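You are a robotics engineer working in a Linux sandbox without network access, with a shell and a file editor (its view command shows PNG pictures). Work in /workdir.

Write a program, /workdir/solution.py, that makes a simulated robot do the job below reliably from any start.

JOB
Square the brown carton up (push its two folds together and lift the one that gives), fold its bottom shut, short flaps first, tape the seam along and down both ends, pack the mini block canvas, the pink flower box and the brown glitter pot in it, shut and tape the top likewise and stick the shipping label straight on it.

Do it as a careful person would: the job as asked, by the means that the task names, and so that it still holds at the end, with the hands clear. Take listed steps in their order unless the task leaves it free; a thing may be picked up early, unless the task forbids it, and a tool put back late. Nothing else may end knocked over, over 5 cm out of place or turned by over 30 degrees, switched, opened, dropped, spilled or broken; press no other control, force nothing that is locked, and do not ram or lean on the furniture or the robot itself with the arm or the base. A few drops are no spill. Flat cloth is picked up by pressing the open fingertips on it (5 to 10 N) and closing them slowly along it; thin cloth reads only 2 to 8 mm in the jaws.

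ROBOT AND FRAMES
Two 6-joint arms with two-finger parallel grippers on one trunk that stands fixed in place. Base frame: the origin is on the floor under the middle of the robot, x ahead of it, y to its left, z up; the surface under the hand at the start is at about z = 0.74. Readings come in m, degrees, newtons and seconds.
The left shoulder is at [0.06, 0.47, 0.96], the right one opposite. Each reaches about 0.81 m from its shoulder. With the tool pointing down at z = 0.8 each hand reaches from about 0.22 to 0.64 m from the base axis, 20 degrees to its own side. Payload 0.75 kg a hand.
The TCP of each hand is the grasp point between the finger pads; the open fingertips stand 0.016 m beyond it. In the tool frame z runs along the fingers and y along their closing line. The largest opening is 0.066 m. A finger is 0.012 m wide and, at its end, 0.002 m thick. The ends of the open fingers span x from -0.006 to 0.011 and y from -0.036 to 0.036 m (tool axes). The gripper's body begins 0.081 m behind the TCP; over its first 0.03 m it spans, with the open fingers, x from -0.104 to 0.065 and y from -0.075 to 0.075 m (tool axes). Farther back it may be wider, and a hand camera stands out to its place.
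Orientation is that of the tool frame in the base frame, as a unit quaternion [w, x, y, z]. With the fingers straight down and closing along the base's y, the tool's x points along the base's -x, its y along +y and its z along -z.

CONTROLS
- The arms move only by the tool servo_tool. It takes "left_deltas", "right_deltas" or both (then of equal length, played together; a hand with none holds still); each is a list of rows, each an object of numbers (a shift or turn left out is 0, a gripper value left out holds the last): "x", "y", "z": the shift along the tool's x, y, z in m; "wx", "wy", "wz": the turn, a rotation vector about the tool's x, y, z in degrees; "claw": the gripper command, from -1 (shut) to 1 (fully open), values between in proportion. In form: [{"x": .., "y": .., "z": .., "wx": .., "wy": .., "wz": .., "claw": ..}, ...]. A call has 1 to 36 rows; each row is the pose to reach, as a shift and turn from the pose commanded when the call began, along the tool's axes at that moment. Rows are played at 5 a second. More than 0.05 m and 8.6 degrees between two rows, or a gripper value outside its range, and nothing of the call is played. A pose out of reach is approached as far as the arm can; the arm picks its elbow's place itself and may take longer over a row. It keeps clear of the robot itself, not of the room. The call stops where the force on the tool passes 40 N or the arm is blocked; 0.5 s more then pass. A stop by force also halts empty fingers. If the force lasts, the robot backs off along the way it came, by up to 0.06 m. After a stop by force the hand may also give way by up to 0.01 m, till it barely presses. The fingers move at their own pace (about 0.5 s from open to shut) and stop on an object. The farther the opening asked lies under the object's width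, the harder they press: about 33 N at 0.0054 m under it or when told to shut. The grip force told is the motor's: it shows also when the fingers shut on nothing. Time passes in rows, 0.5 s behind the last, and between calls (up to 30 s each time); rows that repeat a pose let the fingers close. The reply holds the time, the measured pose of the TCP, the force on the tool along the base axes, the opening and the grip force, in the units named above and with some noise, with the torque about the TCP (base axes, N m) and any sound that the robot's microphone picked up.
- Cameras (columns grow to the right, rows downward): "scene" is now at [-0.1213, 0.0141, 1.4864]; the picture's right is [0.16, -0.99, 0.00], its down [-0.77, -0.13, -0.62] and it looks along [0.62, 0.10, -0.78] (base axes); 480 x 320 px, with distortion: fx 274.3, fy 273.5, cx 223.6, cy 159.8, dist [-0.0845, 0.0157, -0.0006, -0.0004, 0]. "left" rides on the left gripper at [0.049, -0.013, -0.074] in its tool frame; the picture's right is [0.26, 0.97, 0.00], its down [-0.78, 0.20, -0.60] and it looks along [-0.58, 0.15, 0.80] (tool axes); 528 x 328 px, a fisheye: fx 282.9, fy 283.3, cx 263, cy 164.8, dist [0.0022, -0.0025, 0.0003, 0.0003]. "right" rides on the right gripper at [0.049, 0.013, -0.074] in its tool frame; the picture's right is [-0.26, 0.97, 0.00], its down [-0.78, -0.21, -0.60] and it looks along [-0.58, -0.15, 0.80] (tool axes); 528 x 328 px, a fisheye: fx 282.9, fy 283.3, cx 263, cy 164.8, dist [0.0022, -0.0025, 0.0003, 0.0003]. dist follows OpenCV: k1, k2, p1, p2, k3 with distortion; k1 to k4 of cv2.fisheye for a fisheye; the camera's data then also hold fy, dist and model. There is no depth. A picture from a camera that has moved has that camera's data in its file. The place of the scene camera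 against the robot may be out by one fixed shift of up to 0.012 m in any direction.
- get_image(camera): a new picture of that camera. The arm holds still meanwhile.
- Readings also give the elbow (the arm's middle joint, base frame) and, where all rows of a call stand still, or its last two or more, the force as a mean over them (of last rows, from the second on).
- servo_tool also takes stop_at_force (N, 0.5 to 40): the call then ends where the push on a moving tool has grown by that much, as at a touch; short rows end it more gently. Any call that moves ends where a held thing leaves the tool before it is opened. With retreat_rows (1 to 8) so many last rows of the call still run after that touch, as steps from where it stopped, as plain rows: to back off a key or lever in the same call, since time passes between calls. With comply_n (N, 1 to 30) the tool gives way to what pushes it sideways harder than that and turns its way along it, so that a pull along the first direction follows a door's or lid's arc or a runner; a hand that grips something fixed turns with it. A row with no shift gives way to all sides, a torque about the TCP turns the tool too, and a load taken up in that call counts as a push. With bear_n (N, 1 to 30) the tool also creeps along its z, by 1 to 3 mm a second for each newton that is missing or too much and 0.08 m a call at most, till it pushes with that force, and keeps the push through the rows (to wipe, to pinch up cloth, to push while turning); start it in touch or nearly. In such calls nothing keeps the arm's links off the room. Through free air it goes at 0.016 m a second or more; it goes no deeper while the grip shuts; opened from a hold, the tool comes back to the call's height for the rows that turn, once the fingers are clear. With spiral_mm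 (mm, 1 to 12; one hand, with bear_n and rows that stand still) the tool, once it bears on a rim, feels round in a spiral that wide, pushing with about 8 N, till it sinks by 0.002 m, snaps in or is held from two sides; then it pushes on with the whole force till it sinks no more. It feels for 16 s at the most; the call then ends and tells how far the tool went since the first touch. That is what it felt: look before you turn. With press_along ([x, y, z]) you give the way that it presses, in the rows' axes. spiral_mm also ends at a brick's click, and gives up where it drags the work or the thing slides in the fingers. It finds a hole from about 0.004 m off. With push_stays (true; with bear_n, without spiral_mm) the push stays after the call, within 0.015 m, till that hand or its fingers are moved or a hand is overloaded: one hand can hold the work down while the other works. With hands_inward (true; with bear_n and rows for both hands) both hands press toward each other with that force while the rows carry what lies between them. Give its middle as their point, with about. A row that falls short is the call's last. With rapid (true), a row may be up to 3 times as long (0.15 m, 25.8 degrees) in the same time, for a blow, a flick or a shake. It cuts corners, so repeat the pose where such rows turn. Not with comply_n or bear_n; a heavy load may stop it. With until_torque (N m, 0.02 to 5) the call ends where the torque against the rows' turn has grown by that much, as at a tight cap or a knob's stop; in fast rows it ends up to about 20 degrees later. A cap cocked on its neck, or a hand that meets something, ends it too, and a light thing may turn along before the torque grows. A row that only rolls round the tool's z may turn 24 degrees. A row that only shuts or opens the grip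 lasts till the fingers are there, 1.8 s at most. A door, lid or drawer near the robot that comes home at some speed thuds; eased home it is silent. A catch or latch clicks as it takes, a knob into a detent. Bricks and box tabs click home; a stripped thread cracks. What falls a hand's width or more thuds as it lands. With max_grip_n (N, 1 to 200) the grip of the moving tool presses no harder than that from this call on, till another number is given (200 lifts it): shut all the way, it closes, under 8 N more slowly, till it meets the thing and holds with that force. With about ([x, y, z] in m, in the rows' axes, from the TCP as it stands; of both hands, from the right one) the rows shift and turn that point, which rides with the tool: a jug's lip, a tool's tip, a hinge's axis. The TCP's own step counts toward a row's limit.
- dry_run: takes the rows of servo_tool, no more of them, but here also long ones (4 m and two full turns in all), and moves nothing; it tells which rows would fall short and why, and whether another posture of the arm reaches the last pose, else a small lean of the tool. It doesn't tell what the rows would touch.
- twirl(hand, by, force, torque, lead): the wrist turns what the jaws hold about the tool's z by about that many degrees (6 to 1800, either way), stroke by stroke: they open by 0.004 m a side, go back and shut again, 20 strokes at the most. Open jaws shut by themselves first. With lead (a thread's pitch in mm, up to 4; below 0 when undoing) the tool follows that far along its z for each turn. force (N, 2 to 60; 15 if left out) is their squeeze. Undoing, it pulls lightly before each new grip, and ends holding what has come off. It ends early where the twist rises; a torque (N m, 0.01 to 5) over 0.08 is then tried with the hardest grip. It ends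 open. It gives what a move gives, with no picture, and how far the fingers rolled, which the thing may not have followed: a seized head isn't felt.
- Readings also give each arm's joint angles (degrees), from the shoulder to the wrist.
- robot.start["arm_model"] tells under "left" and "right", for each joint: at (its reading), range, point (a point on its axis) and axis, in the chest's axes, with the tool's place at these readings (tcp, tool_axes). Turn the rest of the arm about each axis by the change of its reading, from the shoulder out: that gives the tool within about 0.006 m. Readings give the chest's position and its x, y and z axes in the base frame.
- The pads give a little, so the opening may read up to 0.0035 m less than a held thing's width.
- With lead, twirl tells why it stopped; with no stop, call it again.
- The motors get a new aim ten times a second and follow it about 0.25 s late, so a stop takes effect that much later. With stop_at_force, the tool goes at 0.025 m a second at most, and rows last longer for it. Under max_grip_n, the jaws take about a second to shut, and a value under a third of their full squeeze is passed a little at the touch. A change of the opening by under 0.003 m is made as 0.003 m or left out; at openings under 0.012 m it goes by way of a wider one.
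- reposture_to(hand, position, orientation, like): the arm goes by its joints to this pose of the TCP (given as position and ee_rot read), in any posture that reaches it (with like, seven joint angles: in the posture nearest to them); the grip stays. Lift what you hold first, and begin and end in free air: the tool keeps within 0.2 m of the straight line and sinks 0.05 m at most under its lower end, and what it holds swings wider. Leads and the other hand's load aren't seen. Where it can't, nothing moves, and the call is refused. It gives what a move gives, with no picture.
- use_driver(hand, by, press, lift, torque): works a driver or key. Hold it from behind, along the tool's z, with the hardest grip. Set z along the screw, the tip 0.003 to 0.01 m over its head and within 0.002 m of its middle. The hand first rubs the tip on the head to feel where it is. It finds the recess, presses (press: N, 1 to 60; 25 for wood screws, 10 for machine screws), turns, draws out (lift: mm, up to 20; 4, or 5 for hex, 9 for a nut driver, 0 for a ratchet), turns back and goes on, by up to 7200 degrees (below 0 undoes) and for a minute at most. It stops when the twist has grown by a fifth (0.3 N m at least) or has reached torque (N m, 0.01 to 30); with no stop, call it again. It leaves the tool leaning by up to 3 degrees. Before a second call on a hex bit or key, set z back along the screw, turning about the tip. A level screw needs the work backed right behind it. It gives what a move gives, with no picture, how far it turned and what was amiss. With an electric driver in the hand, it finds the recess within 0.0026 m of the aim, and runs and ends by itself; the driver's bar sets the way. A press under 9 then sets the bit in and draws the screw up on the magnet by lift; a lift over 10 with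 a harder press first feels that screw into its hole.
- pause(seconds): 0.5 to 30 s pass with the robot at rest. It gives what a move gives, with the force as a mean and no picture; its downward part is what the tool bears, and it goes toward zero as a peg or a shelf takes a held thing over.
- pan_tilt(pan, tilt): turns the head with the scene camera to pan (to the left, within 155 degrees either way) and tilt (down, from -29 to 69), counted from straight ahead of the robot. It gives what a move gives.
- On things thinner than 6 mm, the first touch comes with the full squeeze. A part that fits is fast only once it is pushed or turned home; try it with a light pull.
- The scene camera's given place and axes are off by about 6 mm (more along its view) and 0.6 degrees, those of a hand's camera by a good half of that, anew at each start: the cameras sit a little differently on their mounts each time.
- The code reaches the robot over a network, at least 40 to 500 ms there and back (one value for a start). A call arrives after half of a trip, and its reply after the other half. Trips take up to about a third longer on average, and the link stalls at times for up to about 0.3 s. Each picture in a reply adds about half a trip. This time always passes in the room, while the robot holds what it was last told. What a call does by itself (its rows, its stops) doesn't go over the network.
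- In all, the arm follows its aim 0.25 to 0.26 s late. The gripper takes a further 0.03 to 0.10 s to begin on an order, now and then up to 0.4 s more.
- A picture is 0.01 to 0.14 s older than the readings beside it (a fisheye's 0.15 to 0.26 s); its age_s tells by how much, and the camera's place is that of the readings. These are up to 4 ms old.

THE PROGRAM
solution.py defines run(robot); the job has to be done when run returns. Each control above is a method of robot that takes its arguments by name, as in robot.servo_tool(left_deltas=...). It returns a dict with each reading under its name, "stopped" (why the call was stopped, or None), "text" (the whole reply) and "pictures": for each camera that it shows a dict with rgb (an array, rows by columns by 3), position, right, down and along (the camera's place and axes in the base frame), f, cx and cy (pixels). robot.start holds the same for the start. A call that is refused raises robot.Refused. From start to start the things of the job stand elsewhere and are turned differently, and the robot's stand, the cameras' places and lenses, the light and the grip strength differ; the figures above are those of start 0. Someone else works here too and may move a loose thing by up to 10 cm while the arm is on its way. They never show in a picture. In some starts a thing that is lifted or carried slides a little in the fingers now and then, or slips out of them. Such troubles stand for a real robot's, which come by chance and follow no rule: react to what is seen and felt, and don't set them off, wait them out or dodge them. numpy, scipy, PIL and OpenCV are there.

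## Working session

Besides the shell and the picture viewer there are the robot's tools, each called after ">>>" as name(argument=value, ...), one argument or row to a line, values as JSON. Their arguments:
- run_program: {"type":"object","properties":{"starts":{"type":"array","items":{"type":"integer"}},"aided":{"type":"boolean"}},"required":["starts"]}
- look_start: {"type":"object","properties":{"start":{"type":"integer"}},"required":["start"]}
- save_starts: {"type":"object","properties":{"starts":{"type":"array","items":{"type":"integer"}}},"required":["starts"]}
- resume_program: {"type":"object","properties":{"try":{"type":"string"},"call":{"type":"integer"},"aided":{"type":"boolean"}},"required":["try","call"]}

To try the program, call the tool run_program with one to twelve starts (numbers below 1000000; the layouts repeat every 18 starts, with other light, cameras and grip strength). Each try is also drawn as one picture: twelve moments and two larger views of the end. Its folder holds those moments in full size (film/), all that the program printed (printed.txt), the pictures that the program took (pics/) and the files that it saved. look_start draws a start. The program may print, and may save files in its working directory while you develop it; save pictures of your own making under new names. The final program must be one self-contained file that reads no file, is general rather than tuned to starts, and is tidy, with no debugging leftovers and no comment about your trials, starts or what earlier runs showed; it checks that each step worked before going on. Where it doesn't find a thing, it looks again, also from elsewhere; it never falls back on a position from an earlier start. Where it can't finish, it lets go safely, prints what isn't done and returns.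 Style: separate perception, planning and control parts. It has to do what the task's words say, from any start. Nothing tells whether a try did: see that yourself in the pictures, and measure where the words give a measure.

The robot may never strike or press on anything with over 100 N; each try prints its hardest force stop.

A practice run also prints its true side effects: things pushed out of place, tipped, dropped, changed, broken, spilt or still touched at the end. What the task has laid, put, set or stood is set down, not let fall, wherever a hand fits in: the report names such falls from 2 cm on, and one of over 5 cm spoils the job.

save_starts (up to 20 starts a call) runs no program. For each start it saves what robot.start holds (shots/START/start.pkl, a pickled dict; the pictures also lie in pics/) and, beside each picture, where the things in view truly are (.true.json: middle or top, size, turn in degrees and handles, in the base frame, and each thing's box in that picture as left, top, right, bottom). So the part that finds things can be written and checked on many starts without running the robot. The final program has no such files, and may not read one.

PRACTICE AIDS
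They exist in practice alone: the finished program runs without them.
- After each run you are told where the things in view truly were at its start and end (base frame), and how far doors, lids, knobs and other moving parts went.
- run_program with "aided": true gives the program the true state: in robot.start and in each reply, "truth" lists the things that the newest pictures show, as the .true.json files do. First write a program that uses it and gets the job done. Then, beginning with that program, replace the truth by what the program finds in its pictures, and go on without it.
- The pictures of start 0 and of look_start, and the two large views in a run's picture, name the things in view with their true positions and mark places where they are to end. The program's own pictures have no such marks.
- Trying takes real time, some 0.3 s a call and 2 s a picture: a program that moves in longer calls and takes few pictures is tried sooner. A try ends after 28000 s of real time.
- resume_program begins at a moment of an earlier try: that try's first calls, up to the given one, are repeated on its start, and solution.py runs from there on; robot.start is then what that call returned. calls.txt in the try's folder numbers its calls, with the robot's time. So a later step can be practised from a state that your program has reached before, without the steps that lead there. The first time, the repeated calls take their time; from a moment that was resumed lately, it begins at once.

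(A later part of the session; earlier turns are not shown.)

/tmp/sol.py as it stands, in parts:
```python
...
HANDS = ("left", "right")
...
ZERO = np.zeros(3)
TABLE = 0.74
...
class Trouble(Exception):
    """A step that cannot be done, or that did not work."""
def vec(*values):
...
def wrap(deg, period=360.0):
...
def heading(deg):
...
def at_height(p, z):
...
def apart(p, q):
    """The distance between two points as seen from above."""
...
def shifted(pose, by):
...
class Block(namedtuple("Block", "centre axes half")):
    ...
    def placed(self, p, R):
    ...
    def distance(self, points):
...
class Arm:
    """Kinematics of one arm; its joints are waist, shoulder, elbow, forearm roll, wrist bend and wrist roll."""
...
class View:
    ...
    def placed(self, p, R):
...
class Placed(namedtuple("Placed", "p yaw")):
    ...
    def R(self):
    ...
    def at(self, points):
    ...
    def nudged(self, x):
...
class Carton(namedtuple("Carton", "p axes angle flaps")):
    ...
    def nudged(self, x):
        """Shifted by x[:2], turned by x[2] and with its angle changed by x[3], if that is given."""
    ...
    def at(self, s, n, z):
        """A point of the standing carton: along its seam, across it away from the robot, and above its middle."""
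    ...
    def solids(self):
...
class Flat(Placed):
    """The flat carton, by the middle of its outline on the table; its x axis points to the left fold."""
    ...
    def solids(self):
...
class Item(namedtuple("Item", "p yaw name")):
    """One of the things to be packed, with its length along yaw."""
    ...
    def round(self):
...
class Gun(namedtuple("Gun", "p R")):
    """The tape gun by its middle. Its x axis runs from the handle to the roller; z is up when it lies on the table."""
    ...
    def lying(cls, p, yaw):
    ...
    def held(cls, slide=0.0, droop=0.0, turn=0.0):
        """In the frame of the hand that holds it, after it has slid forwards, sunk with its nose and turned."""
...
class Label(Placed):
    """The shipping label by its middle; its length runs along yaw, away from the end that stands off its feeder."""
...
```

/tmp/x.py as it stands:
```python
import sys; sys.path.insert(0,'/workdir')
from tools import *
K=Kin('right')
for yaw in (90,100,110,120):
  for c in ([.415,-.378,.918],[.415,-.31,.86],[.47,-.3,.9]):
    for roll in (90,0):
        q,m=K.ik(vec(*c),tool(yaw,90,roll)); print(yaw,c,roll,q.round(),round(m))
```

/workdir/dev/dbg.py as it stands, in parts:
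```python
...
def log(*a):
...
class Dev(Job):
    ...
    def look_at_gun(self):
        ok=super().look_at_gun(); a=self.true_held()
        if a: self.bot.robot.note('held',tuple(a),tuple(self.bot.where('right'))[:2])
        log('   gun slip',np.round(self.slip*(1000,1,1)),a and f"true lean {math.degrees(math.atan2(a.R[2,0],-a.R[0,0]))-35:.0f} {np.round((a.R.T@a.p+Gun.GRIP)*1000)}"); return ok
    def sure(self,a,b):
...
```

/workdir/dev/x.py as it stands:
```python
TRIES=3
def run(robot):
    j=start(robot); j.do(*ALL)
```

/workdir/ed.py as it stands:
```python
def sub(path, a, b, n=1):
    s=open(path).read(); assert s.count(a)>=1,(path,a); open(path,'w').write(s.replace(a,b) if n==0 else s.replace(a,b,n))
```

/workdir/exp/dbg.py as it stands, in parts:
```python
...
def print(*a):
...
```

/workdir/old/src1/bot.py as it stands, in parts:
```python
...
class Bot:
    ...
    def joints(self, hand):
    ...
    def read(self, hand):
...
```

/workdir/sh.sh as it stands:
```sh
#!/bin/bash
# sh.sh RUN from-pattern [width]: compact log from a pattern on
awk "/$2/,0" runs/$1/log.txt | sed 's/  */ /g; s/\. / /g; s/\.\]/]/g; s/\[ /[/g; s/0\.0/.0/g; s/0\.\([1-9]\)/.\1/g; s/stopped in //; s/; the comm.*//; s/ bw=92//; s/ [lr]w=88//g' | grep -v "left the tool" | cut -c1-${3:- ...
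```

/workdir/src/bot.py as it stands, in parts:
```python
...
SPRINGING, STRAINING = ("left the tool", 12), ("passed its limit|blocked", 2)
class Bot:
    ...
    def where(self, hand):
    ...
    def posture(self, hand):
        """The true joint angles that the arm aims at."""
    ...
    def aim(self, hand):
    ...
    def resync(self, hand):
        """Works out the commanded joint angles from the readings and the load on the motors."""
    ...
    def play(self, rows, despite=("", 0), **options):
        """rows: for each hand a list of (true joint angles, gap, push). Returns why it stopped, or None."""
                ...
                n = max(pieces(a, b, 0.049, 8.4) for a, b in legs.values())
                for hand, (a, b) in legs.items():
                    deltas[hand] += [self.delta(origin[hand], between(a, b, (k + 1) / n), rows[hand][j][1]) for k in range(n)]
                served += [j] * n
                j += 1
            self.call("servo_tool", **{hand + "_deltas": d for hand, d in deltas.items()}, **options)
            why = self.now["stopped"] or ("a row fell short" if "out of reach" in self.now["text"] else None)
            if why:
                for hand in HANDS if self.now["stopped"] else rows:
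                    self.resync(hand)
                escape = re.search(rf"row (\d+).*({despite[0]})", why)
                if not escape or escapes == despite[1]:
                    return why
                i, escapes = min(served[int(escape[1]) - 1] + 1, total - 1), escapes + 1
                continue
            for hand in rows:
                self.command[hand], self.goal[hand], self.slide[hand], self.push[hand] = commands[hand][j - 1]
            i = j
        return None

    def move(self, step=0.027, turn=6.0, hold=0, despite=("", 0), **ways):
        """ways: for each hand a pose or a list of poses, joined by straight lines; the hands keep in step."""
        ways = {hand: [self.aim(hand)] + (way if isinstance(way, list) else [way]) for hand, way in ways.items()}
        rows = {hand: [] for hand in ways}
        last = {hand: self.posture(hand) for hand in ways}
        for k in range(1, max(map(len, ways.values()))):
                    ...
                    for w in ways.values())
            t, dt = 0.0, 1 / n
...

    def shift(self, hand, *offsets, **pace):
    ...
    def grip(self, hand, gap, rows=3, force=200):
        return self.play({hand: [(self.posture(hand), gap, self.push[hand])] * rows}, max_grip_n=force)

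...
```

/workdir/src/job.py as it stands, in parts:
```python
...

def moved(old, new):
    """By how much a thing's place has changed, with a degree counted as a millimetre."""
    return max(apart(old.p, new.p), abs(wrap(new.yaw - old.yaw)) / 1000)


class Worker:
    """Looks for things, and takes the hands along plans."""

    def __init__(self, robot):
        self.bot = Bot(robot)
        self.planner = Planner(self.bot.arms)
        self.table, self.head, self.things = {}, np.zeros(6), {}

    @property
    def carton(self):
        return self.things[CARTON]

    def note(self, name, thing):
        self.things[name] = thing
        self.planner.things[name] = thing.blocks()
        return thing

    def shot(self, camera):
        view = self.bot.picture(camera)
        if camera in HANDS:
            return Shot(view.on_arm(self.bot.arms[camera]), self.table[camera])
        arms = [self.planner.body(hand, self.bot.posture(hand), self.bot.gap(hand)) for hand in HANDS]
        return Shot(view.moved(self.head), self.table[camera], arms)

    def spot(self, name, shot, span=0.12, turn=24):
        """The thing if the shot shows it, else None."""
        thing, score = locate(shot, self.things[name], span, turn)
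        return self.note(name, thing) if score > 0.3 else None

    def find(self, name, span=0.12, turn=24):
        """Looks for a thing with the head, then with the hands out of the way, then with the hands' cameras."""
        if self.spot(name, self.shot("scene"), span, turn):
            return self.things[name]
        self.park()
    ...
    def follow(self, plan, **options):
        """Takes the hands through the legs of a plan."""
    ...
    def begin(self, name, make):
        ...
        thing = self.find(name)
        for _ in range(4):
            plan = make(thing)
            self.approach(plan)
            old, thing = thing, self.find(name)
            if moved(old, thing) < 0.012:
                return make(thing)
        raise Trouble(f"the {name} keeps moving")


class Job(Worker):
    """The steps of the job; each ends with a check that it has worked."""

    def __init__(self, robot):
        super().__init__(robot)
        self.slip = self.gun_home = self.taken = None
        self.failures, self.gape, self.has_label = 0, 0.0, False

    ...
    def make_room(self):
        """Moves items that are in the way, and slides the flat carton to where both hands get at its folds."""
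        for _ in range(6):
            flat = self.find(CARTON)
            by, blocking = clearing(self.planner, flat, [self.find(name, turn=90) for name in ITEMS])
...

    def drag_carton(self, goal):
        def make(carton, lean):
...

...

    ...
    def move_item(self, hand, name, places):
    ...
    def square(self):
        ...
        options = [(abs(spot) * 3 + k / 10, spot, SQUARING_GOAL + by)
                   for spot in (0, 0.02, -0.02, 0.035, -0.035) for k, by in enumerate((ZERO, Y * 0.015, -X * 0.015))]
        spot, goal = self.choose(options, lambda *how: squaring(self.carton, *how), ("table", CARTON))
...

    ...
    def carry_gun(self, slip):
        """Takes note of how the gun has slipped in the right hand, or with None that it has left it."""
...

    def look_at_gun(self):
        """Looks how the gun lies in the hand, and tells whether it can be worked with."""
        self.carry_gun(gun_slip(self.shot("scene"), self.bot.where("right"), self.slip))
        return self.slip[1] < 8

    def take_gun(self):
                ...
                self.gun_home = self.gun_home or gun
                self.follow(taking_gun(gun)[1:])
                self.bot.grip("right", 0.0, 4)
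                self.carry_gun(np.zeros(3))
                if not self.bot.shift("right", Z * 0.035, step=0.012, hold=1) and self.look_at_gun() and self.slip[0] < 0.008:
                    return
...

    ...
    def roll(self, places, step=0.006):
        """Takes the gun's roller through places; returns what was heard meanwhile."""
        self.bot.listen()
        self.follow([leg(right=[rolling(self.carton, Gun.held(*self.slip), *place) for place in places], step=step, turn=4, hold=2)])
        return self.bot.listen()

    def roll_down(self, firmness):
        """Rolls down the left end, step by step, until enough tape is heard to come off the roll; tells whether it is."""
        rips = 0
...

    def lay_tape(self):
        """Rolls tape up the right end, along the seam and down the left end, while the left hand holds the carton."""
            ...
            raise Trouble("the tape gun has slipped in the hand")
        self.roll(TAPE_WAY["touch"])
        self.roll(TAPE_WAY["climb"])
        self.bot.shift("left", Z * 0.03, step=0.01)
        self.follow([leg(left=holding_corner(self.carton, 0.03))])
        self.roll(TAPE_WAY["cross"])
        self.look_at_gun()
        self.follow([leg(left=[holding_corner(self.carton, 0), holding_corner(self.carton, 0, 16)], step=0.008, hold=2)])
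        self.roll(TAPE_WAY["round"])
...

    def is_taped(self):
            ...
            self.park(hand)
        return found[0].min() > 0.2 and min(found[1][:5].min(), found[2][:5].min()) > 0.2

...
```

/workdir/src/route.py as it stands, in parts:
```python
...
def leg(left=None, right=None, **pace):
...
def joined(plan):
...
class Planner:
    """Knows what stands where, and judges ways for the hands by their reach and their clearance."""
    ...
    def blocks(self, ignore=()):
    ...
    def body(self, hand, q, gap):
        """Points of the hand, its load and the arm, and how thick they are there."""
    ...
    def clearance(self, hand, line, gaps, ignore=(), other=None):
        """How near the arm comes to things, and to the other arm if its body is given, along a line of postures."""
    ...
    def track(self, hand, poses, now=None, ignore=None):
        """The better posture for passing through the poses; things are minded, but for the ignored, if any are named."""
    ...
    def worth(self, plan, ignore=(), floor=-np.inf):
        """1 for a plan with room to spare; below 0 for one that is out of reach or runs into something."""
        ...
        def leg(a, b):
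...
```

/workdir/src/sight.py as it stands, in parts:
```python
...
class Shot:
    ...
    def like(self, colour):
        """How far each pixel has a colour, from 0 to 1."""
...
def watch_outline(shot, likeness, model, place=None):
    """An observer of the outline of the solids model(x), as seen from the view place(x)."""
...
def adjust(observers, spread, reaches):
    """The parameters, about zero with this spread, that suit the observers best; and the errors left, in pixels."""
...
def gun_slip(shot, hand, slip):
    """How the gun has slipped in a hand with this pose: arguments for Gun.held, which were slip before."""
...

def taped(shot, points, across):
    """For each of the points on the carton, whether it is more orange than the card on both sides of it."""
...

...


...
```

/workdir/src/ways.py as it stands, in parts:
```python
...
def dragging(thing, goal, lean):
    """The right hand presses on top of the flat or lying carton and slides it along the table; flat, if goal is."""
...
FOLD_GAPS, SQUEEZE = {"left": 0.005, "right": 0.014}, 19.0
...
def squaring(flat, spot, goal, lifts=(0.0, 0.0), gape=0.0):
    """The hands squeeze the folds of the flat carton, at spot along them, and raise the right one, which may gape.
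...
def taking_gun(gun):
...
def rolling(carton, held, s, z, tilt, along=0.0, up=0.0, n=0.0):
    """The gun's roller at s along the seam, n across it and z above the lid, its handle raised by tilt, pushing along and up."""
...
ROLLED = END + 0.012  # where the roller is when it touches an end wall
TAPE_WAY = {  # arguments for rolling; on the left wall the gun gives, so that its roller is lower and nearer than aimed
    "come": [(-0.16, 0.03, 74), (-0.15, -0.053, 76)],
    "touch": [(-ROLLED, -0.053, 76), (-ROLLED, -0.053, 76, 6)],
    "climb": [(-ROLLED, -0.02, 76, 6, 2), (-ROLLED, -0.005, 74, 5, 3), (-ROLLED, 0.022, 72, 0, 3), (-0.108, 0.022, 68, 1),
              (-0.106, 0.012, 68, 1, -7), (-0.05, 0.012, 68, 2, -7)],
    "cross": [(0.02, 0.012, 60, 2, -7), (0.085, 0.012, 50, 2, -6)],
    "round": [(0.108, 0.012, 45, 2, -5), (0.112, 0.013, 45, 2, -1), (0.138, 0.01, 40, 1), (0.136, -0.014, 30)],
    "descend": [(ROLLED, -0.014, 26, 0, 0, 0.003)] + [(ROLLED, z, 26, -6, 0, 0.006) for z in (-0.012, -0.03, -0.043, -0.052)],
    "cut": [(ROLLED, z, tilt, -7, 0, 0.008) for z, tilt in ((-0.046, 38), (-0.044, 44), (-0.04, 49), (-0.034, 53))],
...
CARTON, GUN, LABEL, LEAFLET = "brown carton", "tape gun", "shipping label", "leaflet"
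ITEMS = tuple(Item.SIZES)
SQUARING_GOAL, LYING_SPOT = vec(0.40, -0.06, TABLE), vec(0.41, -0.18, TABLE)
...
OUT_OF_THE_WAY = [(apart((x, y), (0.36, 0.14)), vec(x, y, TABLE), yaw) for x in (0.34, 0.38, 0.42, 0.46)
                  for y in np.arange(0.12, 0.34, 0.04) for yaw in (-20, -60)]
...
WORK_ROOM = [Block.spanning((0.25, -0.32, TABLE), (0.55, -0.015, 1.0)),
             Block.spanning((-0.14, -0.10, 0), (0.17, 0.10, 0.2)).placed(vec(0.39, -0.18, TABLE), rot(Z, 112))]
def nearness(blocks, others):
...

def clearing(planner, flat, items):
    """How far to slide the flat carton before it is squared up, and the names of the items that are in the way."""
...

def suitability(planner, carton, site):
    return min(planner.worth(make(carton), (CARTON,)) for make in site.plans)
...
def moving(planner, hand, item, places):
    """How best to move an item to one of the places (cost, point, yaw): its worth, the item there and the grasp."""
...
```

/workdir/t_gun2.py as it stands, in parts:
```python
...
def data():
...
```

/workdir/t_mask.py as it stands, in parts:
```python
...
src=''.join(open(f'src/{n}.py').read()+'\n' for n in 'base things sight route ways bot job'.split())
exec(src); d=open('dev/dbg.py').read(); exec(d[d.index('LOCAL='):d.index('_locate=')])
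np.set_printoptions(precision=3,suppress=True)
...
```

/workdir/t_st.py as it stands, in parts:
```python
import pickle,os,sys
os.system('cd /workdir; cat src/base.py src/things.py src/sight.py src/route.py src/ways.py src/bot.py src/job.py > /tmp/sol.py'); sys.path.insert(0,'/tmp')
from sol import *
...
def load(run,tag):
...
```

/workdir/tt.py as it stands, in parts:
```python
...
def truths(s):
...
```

View /workdir/v/a.png

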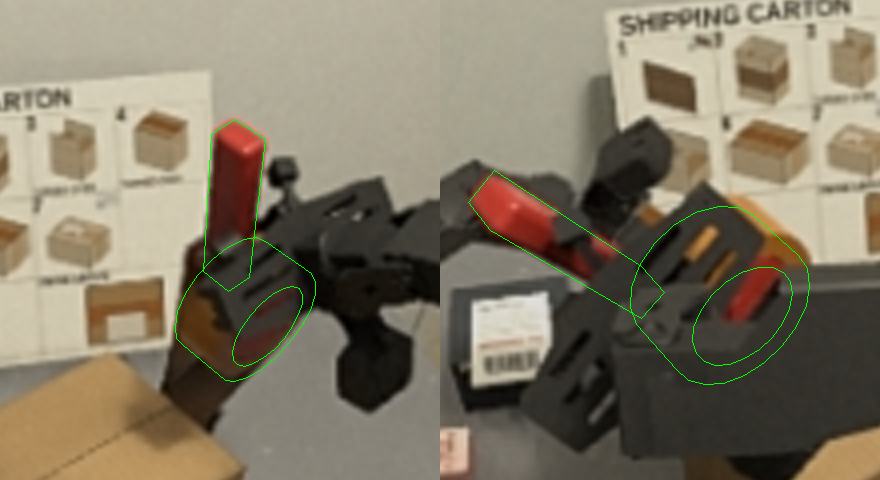

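```bash
cd /workdir && ./sh.sh 106_start4 "== tape" 85 | grep -E "tape \[|roll \[-.(126|05)|roll \[.085|gun slip.*-[0-9]+\]$" | sed -n '7,9p;13,15p;21,24p'; for s in 6 7 9; do grep "tape \[" runs/106_start$s/log.txt | tr -s ' ' | sed -n '2p;3p;5p;6p' | cut -c7-40 | tr '\n' '|'; echo; done; python3 - <<'E'
import pickle,os
for run in sorted(os.listdir('/workdir/runs')):
    if int(run[:3])<105: continue
    f=open(f'/workdir/runs/{run}/rec.pkl','rb'); L=[]; s=''
    while True:
        try: name,k,o=pickle.load(f)
        except Exception: break
        if name!='servo_tool': continue
        if k.get('max_grip_n')==200 and abs(o['right_finger_gap']-.022)<.003 and o['right_position'][1]<-.35: s+=f" {L[-2]:.0f}>{L[-1]:.0f}>{o['right_ft_force'][2]:.0f}"
        L.append(o['right_ft_force'][2])
    print(run[2:].replace('_start','/'),s,end='; ')
E
```

```text
 gun slip [-5 1 -1] true lean 5 [-0 -6 -6]
 tape [11 69 70 68 36 -1 -1 -1 -2 -1 0]
 tape [25 24 41 43 40 40 39 37 40 -1 -2 -1]
 roll [-.126 -.053 76 6 ] -> [-116 6 -48] [-4 -8 -3] rip
 roll [-.05 .012 68 2 -7 ] -> [-41 -1 13] [-2 -6 -0] snap, rip, rip rip
 roll [.085 .012 50 2 -6 ] -> [98 -1 10] [-2 -12 -1] rip, rip, rip
 gun slip [-3 0 1] true lean 2 [-2 -5 -2]
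 gun slip [-4 1 0] true lean 2 [-1 5 -6]
 roll [-.126 -.053 76 6 ] -> [-115 4 -49] [-2 -9 -6] rip
 roll [-.05 .012 68 2 -7 ] -> [-44 -0 12] [-2 -8 1] snap, rip, rip rip
[82 82 78 54 52 53 54 54 55 4 -1 0|[81 87 65 67 68 69 68 69 29 -1 0 -|[75 74 72 54 48 30 0 0 30 30 28 27|[93 95 77 68 66 62 59 55 52 37 37 |
[79 73 63 44 39 38 34 36 34 2 -1 -|[79 79 59 61 60 63 64 63 0 -2 0 -1|[64 61 43 35 34 33 32 32 31 26 26 |[83 78 65 49 48 46 42 42 38 35 36 |
[75 70 69 43 35 33 31 33 31 -1 -1 |[80 79 63 57 57 57 57 55 31 -1 -1 |[67 64 62 44 35 34 31 30 29 26 25 |[73 73 64 44 42 40 38 38 37 33 33 |
5/0  4>7>6 4>6>8; 5/2  4>8>5 5>9>8; 5/3  4>11>6 5>9>4 4>15>11; 5/4 ; 6/4  4>8>8 5>6>4 3>4>5; 6/5  3>12>1 4>12>11; 6/6  4>9>4 5>8>5; 6/7  4>14>10 4>9>7; 6/8 ; 6/9  4>8>6 3>6>4; 
```

```bash
cd /workdir && python3 - <<'E'
from ed import sub
B='src/bot.py'; J='src/job.py'; W='src/ways.py'; S='src/sight.py'
sub(B,'''                for hand in HANDS if self.now["stopped"] else rows:
                    self.resync(hand)
''','''                self.restart(rows)
''')
sub(B,'''    def move(self, step''','''    def restart(self, moving):
        """A stop makes both arms go slack; one that was only pressing on something presses again."""
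        pressing = {hand: [(self.posture(hand), None, self.push[hand])] * 3 for hand in HANDS
                    if hand not in moving and self.push[hand].any()}
        for hand in HANDS if self.now["stopped"] else moving:
            self.resync(hand)
        if pressing:
            self.play(pressing)

    def move(self, step''')
sub(S,'''def taped(shot''','''def roller_drift(shot, hand, slip):
    """How much farther from the robot than reckoned the roller of the upright gun is; its nose sags more than shows."""
    def gun(x):
        return Gun.held(*slip + x[:3]).placed(hand.p + hand.R @ Gun.held().R @ x[3:], hand.R)

    observer = watch_outline(shot, shot.like("red"), lambda x: gun(x).solids())
    seen = gun(adjust([observer] * 4, (0.003, 2.5, 2, 0.002, 0.003, 0.008), (8, 6, 4, 3, 2))[0])
    return (gun(np.zeros(6)).at(Gun.ROLLER) - seen.at(Gun.ROLLER)) @ seen.R[:, 2] + 0.005


def taped(shot''')
E
cat > t_gun4.py <<'E'
from t_gun2 import *
last=None
for run,n,sh,P,c,C,G in data():
    if P.p[2]<.85: slip=gun_slip(sh,P,np.zeros(3)); 
    elif P.p[2]>.93 and P.p[1]>-.36:
        F=np.array([c.along,np.cross(c.along,Z),Z]); out=[]
        for sl in (np.zeros(3),slip):
            if P.p[1]<-.2: globals()['d%d'%len(out)]=roller_drift(sh,P,sl)
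            out.append((F@((G.at(Gun.ROLLER)-C)-(Gun.held(*sl).placed(P.p,P.R).at(Gun.ROLLER)-c.p))-Y*globals()['d%d'%len(out)])*1000)
        globals().setdefault('E',[[],[]])[int(P.p[1]>-.2)].append(out)
for e in E:
    e=np.array(e); print(len(e),*[f'| m{e[:,k].mean(0).round()} sd{e[:,k].std(0).round(1)} min{e[:,k].min(0).round()} max{e[:,k].max(0).round()}' for k in (0,1)])
E
python3 t_gun4.py; ./sh.sh 106_start8 "== square" 60 | grep -E "\*|TROUBLE|choose|sure" | cut -c1-42 | tr '\n' ';' | cut -c1-1100
```

```text
24 | m[5. 1. 1.] sd[1.4 3.2 2.2] min[ 1. -5. -4.] max[8. 6. 4.] | m[ 7.  1. -2.] sd[2.2 3.4 1.7] min[ 3. -5. -6.] max[11.  6.  2.]
23 | m[ 0.  1. -0.] sd[3.4 4.  2.1] min[-7. -4. -4.] max[ 5. 10.  4.] | m[ 1.  1. -3.] sd[3.2 4.2 1.9] min[-7. -5. -6.] max[ 5. 11.  1.]
 see n=58 canvas* [.375 .071] 15 s.63 err[; see n=74 er pot* [.482 .054] 0 s.79 err[-; see n=90 er pot* [.422 .121] -20 s.80 err; see n=99 er pot* [.52 .098] -20 s.74 err[; see n=115 er pot* [.422 .118] -50 s.81 er; see n=131 er pot* [.419 .119] -20 s.82 er; see n=147 er pot* [.421 .12 ] -20 s.82 er; choose -.14 [0, array([.385, -.06 , .74 ]; sure -.12 bw=178;TROUBLE n=187 t=358 the right fold does no; choose 1.0 [0] 0s; see n=203 er pot* [.418 .118] -20 s.82 er; see n=219 er pot* [.42 .122] -20 s.82 err; see n=235 er pot* [.42 .121] -20 s.80 err; see n=251 er pot* [.422 .122] -20 s.81 er; see n=267 er pot* [.419 .118] -20 s.82 er; see n=283 er pot* [.421 .117] -20 s.83 er; choose -.86 [-.02, array([.4 , -.06, .74];TROUBLE n=292 t=543 the hands have no room; choose 1.0 [0] 0s; see n=307 er pot* [.421 .122] -20 s.80 er; see n=323 er pot* [.422 .118] -20 s.82 er; see n=339 er pot* [.421 .121] -20 s.82 er; see n=355 er pot* [.421 .12 ] -20 s.82 er; see n=371 er pot* [.419 .122] -20 s.81 er; see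 n=387 er pot* [.42 .122] -20 s.81 err; choose -.72 [-.02, array([.4 , -.06, .74];TROUBLE n=39
```

```bash
cd /workdir && python3 - <<'E'
from ed import sub
B='src/bot.py'; J='src/job.py'; W='src/ways.py'; S='src/sight.py'
s=open(W).read(); a=s.index('def clearing('); b=s.index('def suitability(')
s=s[:a]+'''def moved(old, new):
    """By how much a thing's place has changed, with a degree counted as a millimetre."""
    return max(apart(old.p, new.p), abs(wrap(new.yaw - old.yaw)) / 1000)


def leeway(item, swept, hand):
    """How far an item stays off the blocks that the carton sweeps and the points that a hand passes."""
    return min(item.blocks()[0].distance(hand).min(), nearness(item.blocks(), swept + WORK_ROOM))


def clearing(planner, flat, items):
    """Where to slide the flat carton before it is squared up; and the room needed for both, as arguments for leeway."""
    def cost_of(goal):
        return 0.2 * (goal is not flat) + moved(flat, goal) + max(0.0, abs(goal.yaw - 90) - 10) / 15

    fixed = planner.blocks(ignore=("table", CARTON) + ITEMS)
    best, top = None, -np.inf
    goals = [Flat(vec(x, y, TABLE), yaw) for x in (0.39, 0.41, 0.43) for y in np.arange(-0.23, -0.1, 0.02) for yaw in (86, 95)]
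    for goal in sorted([flat] + goals, key=cost_of):
        cost, by = cost_of(goal), vec(*(goal.p - flat.p)[:2], goal.yaw - flat.yaw)
        if 1 - cost <= top + 0.05:
            break
        swept = [flat.nudged(by * t).blocks()[0] for t in (0.25, 0.5, 0.75, 1)] if by.any() else []
        if swept and any(nearness(swept, [block]) < min(0.012, nearness(flat.blocks(), [block]) - 0.001) for block in fixed):
            continue
        for spot in (0, 0.03, -0.03):
            plan = squaring(goal, spot, SQUARING_GOAL)
            value = planner.worth(plan, ("table", CARTON) + ITEMS, top + cost) - cost - abs(spot)
            if value > top:
                line = planner.track("left", joined(plan)["left"]).joints[::2]
                room = swept, np.vstack([planner.body("left", q, FOLD_GAPS["left"])[0] for q in line])
                value -= 0.3 * sum(leeway(item, *room) < 0.008 for item in items)
                if value > top:
                    best, top = (goal, room), value
    return best


'''+s[b:]; open(W,'w').write(s)
s=open(J).read(); a=s.index('def moved('); b=s.index('class Worker'); open(J,'w').write(s[:a]+s[b:])
s=open(J).read(); a=s.index('        for _ in range(6):\n            flat = self.find(CARTON)'); b=s.index('    def drag_carton')
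s=s[:a]+'''        for _ in range(4):
            flat = self.find(CARTON)
            goal, room = clearing(self.planner, flat, [self.find(name, turn=90) for name in ITEMS])
            blocking = [self.things[name] for name in ITEMS if leeway(self.things[name], *room) < 0.008]
            for item in sorted(blocking, key=lambda item: -item.p[1]):
                self.move_item("left", item.name, [(cost, p, yaw) for cost, p, yaw in OUT_OF_THE_WAY
                                                   if leeway(item._replace(p=p, yaw=yaw), *room) > 0.025])
            if moved(flat, goal) > 0.008:
                self.drag_carton(goal)
            elif not blocking:
                return

'''+s[b:]; open(J,'w').write(s)
# tape
sub(W,'''    "climb": [(-ROLLED, -0.02, 76, 6, 2), (-ROLLED, -0.005, 74, 5, 3), (-ROLLED, 0.022, 72, 0, 3), (-0.108, 0.022, 68, 1),
              (-0.106, 0.012, 68, 1, -7), (-0.05, 0.012, 68, 2, -7)],''','''    "climb": [(-ROLLED, z, 76, 6, 1.5) for z in (-0.042, -0.03, -0.018)],
    "mount": [(-ROLLED, -0.005, 74, 5, 3), (-ROLLED, 0.022, 72, 0, 3), (-0.108, 0.022, 68, 1), (-0.106, 0.012, 68, 1, -7),
              (-0.05, 0.012, 68, 2, -7)],''')
sub(W,'''[(ROLLED, -0.014, 26, 0, 0, 0.003)] + [(ROLLED, z, 26, -6, 0, 0.006) for z in (-0.012, -0.03, -0.043, -0.052)]''','''[(ROLLED, -0.014, 26, 0, 0, 0.003)] + [(ROLLED, z, 26, -6, 0, 0.006) for z in (-0.012, -0.027, -0.04, -0.051)]''')
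sub(J,'''        self.follow([leg(right=[rolling(self.carton, Gun.held(*self.slip), *place) for place in places], step=step, turn=4, hold=2)])''','''        aimed = self.carton._replace(p=self.carton.at(0, -self.drift, 0))
        self.follow([leg(right=[rolling(aimed, Gun.held(*self.slip), *place) for place in places], step=step, turn=4, hold=2)])''')
sub(J,'self.failures, self.gape, self.has_label = 0, 0.0, False','self.failures, self.gape, self.drift, self.has_label = 0, 0.0, 0.0, False')
s=open(J).read(); a=s.index('        """Rolls down the left end'); b=s.index('    def lay_tape')
s=s[:a]+'''        """Rolls down the left end, step by step, and tells whether the tape was heard to come off the roll all the way."""
        heard = [self.roll([(s, z, tilt, along * firmness, *rest)]) for s, z, tilt, along, *rest in TAPE_WAY["descend"]]
        return "".join(heard).count("rip") >= 3

'''+s[b:]; open(J,'w').write(s)
sub(J,'''        self.roll(TAPE_WAY["touch"])
        self.roll(TAPE_WAY["climb"])
''','''        self.drift = roller_drift(self.shot("scene"), self.bot.where("right"), self.slip) + (0, 0, 0.008, -0.008, 0)[self.failures]
        self.roll(TAPE_WAY["come"][-1:])
        heard = "".join(self.roll([place]) for place in TAPE_WAY["touch"] + TAPE_WAY["climb"])
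        if (self.bot.where("right").p - self.bot.aim("right").p) @ self.carton.along > 0.025:
            raise Trouble("the carton gives way to the tape gun")
        if "rip" not in heard + self.roll(TAPE_WAY["mount"]):
            raise Trouble("the tape does not stick")
''')
sub(J,'''        self.roll(TAPE_WAY["cross"])
        self.look_at_gun()
''','''        self.roll(TAPE_WAY["cross"])
        self.look_at_gun(np.cross(self.carton.along, Z) * (self.drift - 0.003))
''')
sub(J,'''    def look_at_gun(self):
        """Looks how the gun lies in the hand, and tells whether it can be worked with."""
        self.carry_gun(gun_slip(self.shot("scene"), self.bot.where("right"), self.slip))''','''    def look_at_gun(self, drift=ZERO):
        """Looks how the gun lies in the hand, which is off by drift, and tells whether it can be worked with."""
        self.carry_gun(gun_slip(self.shot("scene"), shifted(self.bot.where("right"), drift), self.slip))''')
sub(J,'''                self.follow(taking_gun(gun)[1:])
                self.bot.grip("right", 0.0, 4)
''','''                self.follow(taking_gun(gun)[1:])
                self.bot.shift("right", Z * np.clip((self.bot.now["right_ft_force"][2] - 8) / 2500, 0, 0.003))
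                self.bot.grip("right", 0.0, 4)
''')
sub(B,'rows}, max_grip_n=force)','rows}, STRAINING, max_grip_n=force)')
sub(J,'found[0].min() > 0.2 and min(found[1][:5].min(), found[2][:5].min()) > 0.2','found[0].min() > 0.2 and min(found[1][:5].min(), found[2][:5].min()) > 0.13')
sub('dev/dbg.py','''    def look_at_gun(self):
        ok=super().look_at_gun();''','''    def look_at_gun(self,*a):
        ok=super().look_at_gun(*a);''')
sub('dev/dbg.py',"log('   gun slip',np.round(self.slip*(1000,1,1)),","log('   gun slip',np.round(self.slip*(1000,1,1)),round(self.drift*1000),")
E
./mk.sh dev/dbg.py dev/x.py; cat tt.py | head -20
```

```text
from tools import *
def truths(s):
    T={}
    for f in glob.glob(f'/workdir/shots/{s}/pics/*.true.json'):
        for t in json.load(open(f))['things']: T[t['name']]=t
    if 'brown carton' not in T:
        t=T['brown carton inside']; T['brown carton']=dict(centre=list((np.array(t['top'])+.05*heading(t['yaw']+90)).round(3)),yaw=t['yaw'])
    return T
if __name__=='__main__':
  for s in range(18):
    T=truths(s); o=f'{s:2d}'
    for n in ('brown carton','mini block canvas','pink flower box','brown glitter pot','shipping label','red tape gun','carton leaflet'):
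        t=T.get(n); o+='|'+(f"{t['centre'][0]:.2f},{t['centre'][1]:5.2f},{t['yaw']:4.0f}" if t else ' '*15)
    print(o)
```

```bash
cd /workdir && cat > t_room.py <<'E'
import tt,time,sys
from t_mask import *
GUNS={0:(.53,-.47,0),2:(.535,-.43,2),3:(.42,-.56,9),4:(.514,-.611,10),5:(.45,-.487,15),6:(.472,-.401,4),7:(.476,-.485,6),8:(.477,-.476,7),9:(.468,-.511,8)}
class Fake(Job):
    def __init__(s,k):
        s.planner=Planner({h:Arm(h) for h in HANDS}); s.things={}; T=tt.truths(k); t=T['brown carton']; s.o=''
        s.note(CARTON,Flat(at_height(np.array(t['centre'])+.08*heading(t['yaw']),TABLE),t['yaw']+180))
        g=T.get('red tape gun'); g=(*g['centre'][:2],g['yaw']) if g else GUNS.get(k,(.48,t['centre'][1]-.41,8)); s.note(GUN,Gun.lying(vec(*g[:2],0),g[2]))
        for n in ITEMS: s.note(n,Item(at_height(T[n]['centre'],TABLE),T[n]['yaw']+90,n))
        l=T.get('shipping label'); 
        if l: s.note(LABEL,Label(vec(*l['centre']),l['yaw']+90))
    def find(s,n,*a,**k): return s.things[n]
    def move_item(s,h,n,places):
        v,(g,*how)=moving(s.planner,h,s.things[n],places); s.note(n,g); s.o+=f' {n[-3:]}>{g.p[0]*100:.0f},{g.p[1]*100:.0f}'+(f'({v:.1f})' if v<.5 else '')
    def drag_carton(s,g):
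        v,_=s.planner.best([(l/100,l) for l in (0,6,12)],lambda l:dragging(s.carton,g,l),(CARTON,'table')); s.note(CARTON,g); s.o+=f' D{g.p[0]*100:.0f},{g.p[1]*100:.0f},{g.yaw}'+(f'({v:.1f})' if v<.5 else '')
for k in map(int,sys.argv[1:]):
    j=Fake(k); t0=time.time()
    try: j.make_room()
    except Trouble as e: j.o+=str(e)
    v,a=j.planner.best([(abs(sp)*3+i/10,sp,SQUARING_GOAL+by) for sp in (0,.02,-.02,.035,-.035) for i,by in enumerate((ZERO,Y*.015,-X*.015))],lambda *h:squaring(j.carton,*h),('table',CARTON))
    print(k,j.o,f'sq{v:.1f} {time.time()-t0:.0f}s',flush=True)
E
(python3 t_room.py 0 1 2 3 4 5 6 7 8 > v/o1 2>&1 & python3 t_room.py 9 10 11 12 13 14 15 16 17 > v/o2 2>&1; wait); cat v/o1 v/o2 | cut -c1-120
```

```text
0  vas>38,32 D39,-19,86 sq1.0 9s
1  pot>42,20 vas>46,28 sq1.0 9s
2  D43,-11,86 sq1.0 5s
3  pot>42,24 sq0.0 16s
4  vas>34,16 pot>42,24 D43,-23,95 sq1.0 10s
5  vas>46,24 pot>34,28 D39,-17,86 sq1.0 14s
6  sq0.9 0s
7  D39,-17,86 sq0.7 12s
8  vas>46,24 pot>34,28 D41,-15,86 sq1.0 13s
9  D39,-17,86 sq1.0 6s
10  vas>46,32 D39,-17,95 sq1.0 13s
11  pot>38,24 sq0.0 15s
12  pot>34,20 vas>38,28 D43,-23,86 sq0.9 14s
13  pot>34,24 sq0.0 16s
14  pot>34,20 D39,-17,86 sq1.0 10s
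15  vas>42,20 D41,-19,86 sq1.0 13s
16  vas>46,24 pot>34,32 D39,-21,86 sq1.0 10s
17  sq0.8 1s
```

```bash
cd /workdir && cat > t_room2.py <<'E'
import sys; ks=sys.argv[1:]; sys.argv=sys.argv[:1]
from t_room import *
for k in map(int,ks):
  j=Fake(k); pl=j.planner; print(k,j.carton.p[:2],j.things[LABEL].p[:2])
  for sp in (0,.035):
    plan=squaring(j.carton,sp,SQUARING_GOAL); o=''
    for h,P in joined(plan).items():
        t=pl.track(h,P); o+=f' | {h} m{t.margin:.0f}'
        for n in pl.things:
            if n in('table',CARTON)+ITEMS: continue
            d=[pl.clearance(h,[q],.01,[m for m in pl.things if m!=n]) for q in t.joints]
            if min(d)<.012: o+=f' {n} {min(d)*1000:.0f}@{np.argmin(d)}/{len(d)}'
    print('  ',sp,o)
E
python3 t_room2.py 3 11 13
```

```text
3 [ 0.385 -0.22 ] [0.495 0.125]
   0  | left m17 shipping label 0@27/39 | right m35 tape gun -11@3/59
   0.035  | left m20 shipping label 0@27/39 | right m36
11 [ 0.385 -0.22 ] [0.495 0.125]
   0  | left m17 shipping label 0@27/39 | right m35
   0.035  | left m20 shipping label 0@27/39 | right m36
13 [ 0.385 -0.22 ] [0.495 0.125]
   0  | left m17 shipping label 0@27/39 | right m35
   0.035  | left m20 shipping label 0@27/39 | right m36
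```

```bash
cd /workdir && python3 - <<'E'
from ed import sub
sub('src/job.py','enumerate((ZERO, Y * 0.015, -X * 0.015))','enumerate((ZERO, Y * 0.015, -Y * 0.012, -X * 0.015))')
E
./mk.sh dev/dbg.py dev/x.py; python3 -c "import ast;ast.parse(open('solution.py').read())"
```

```text
(no output)
```

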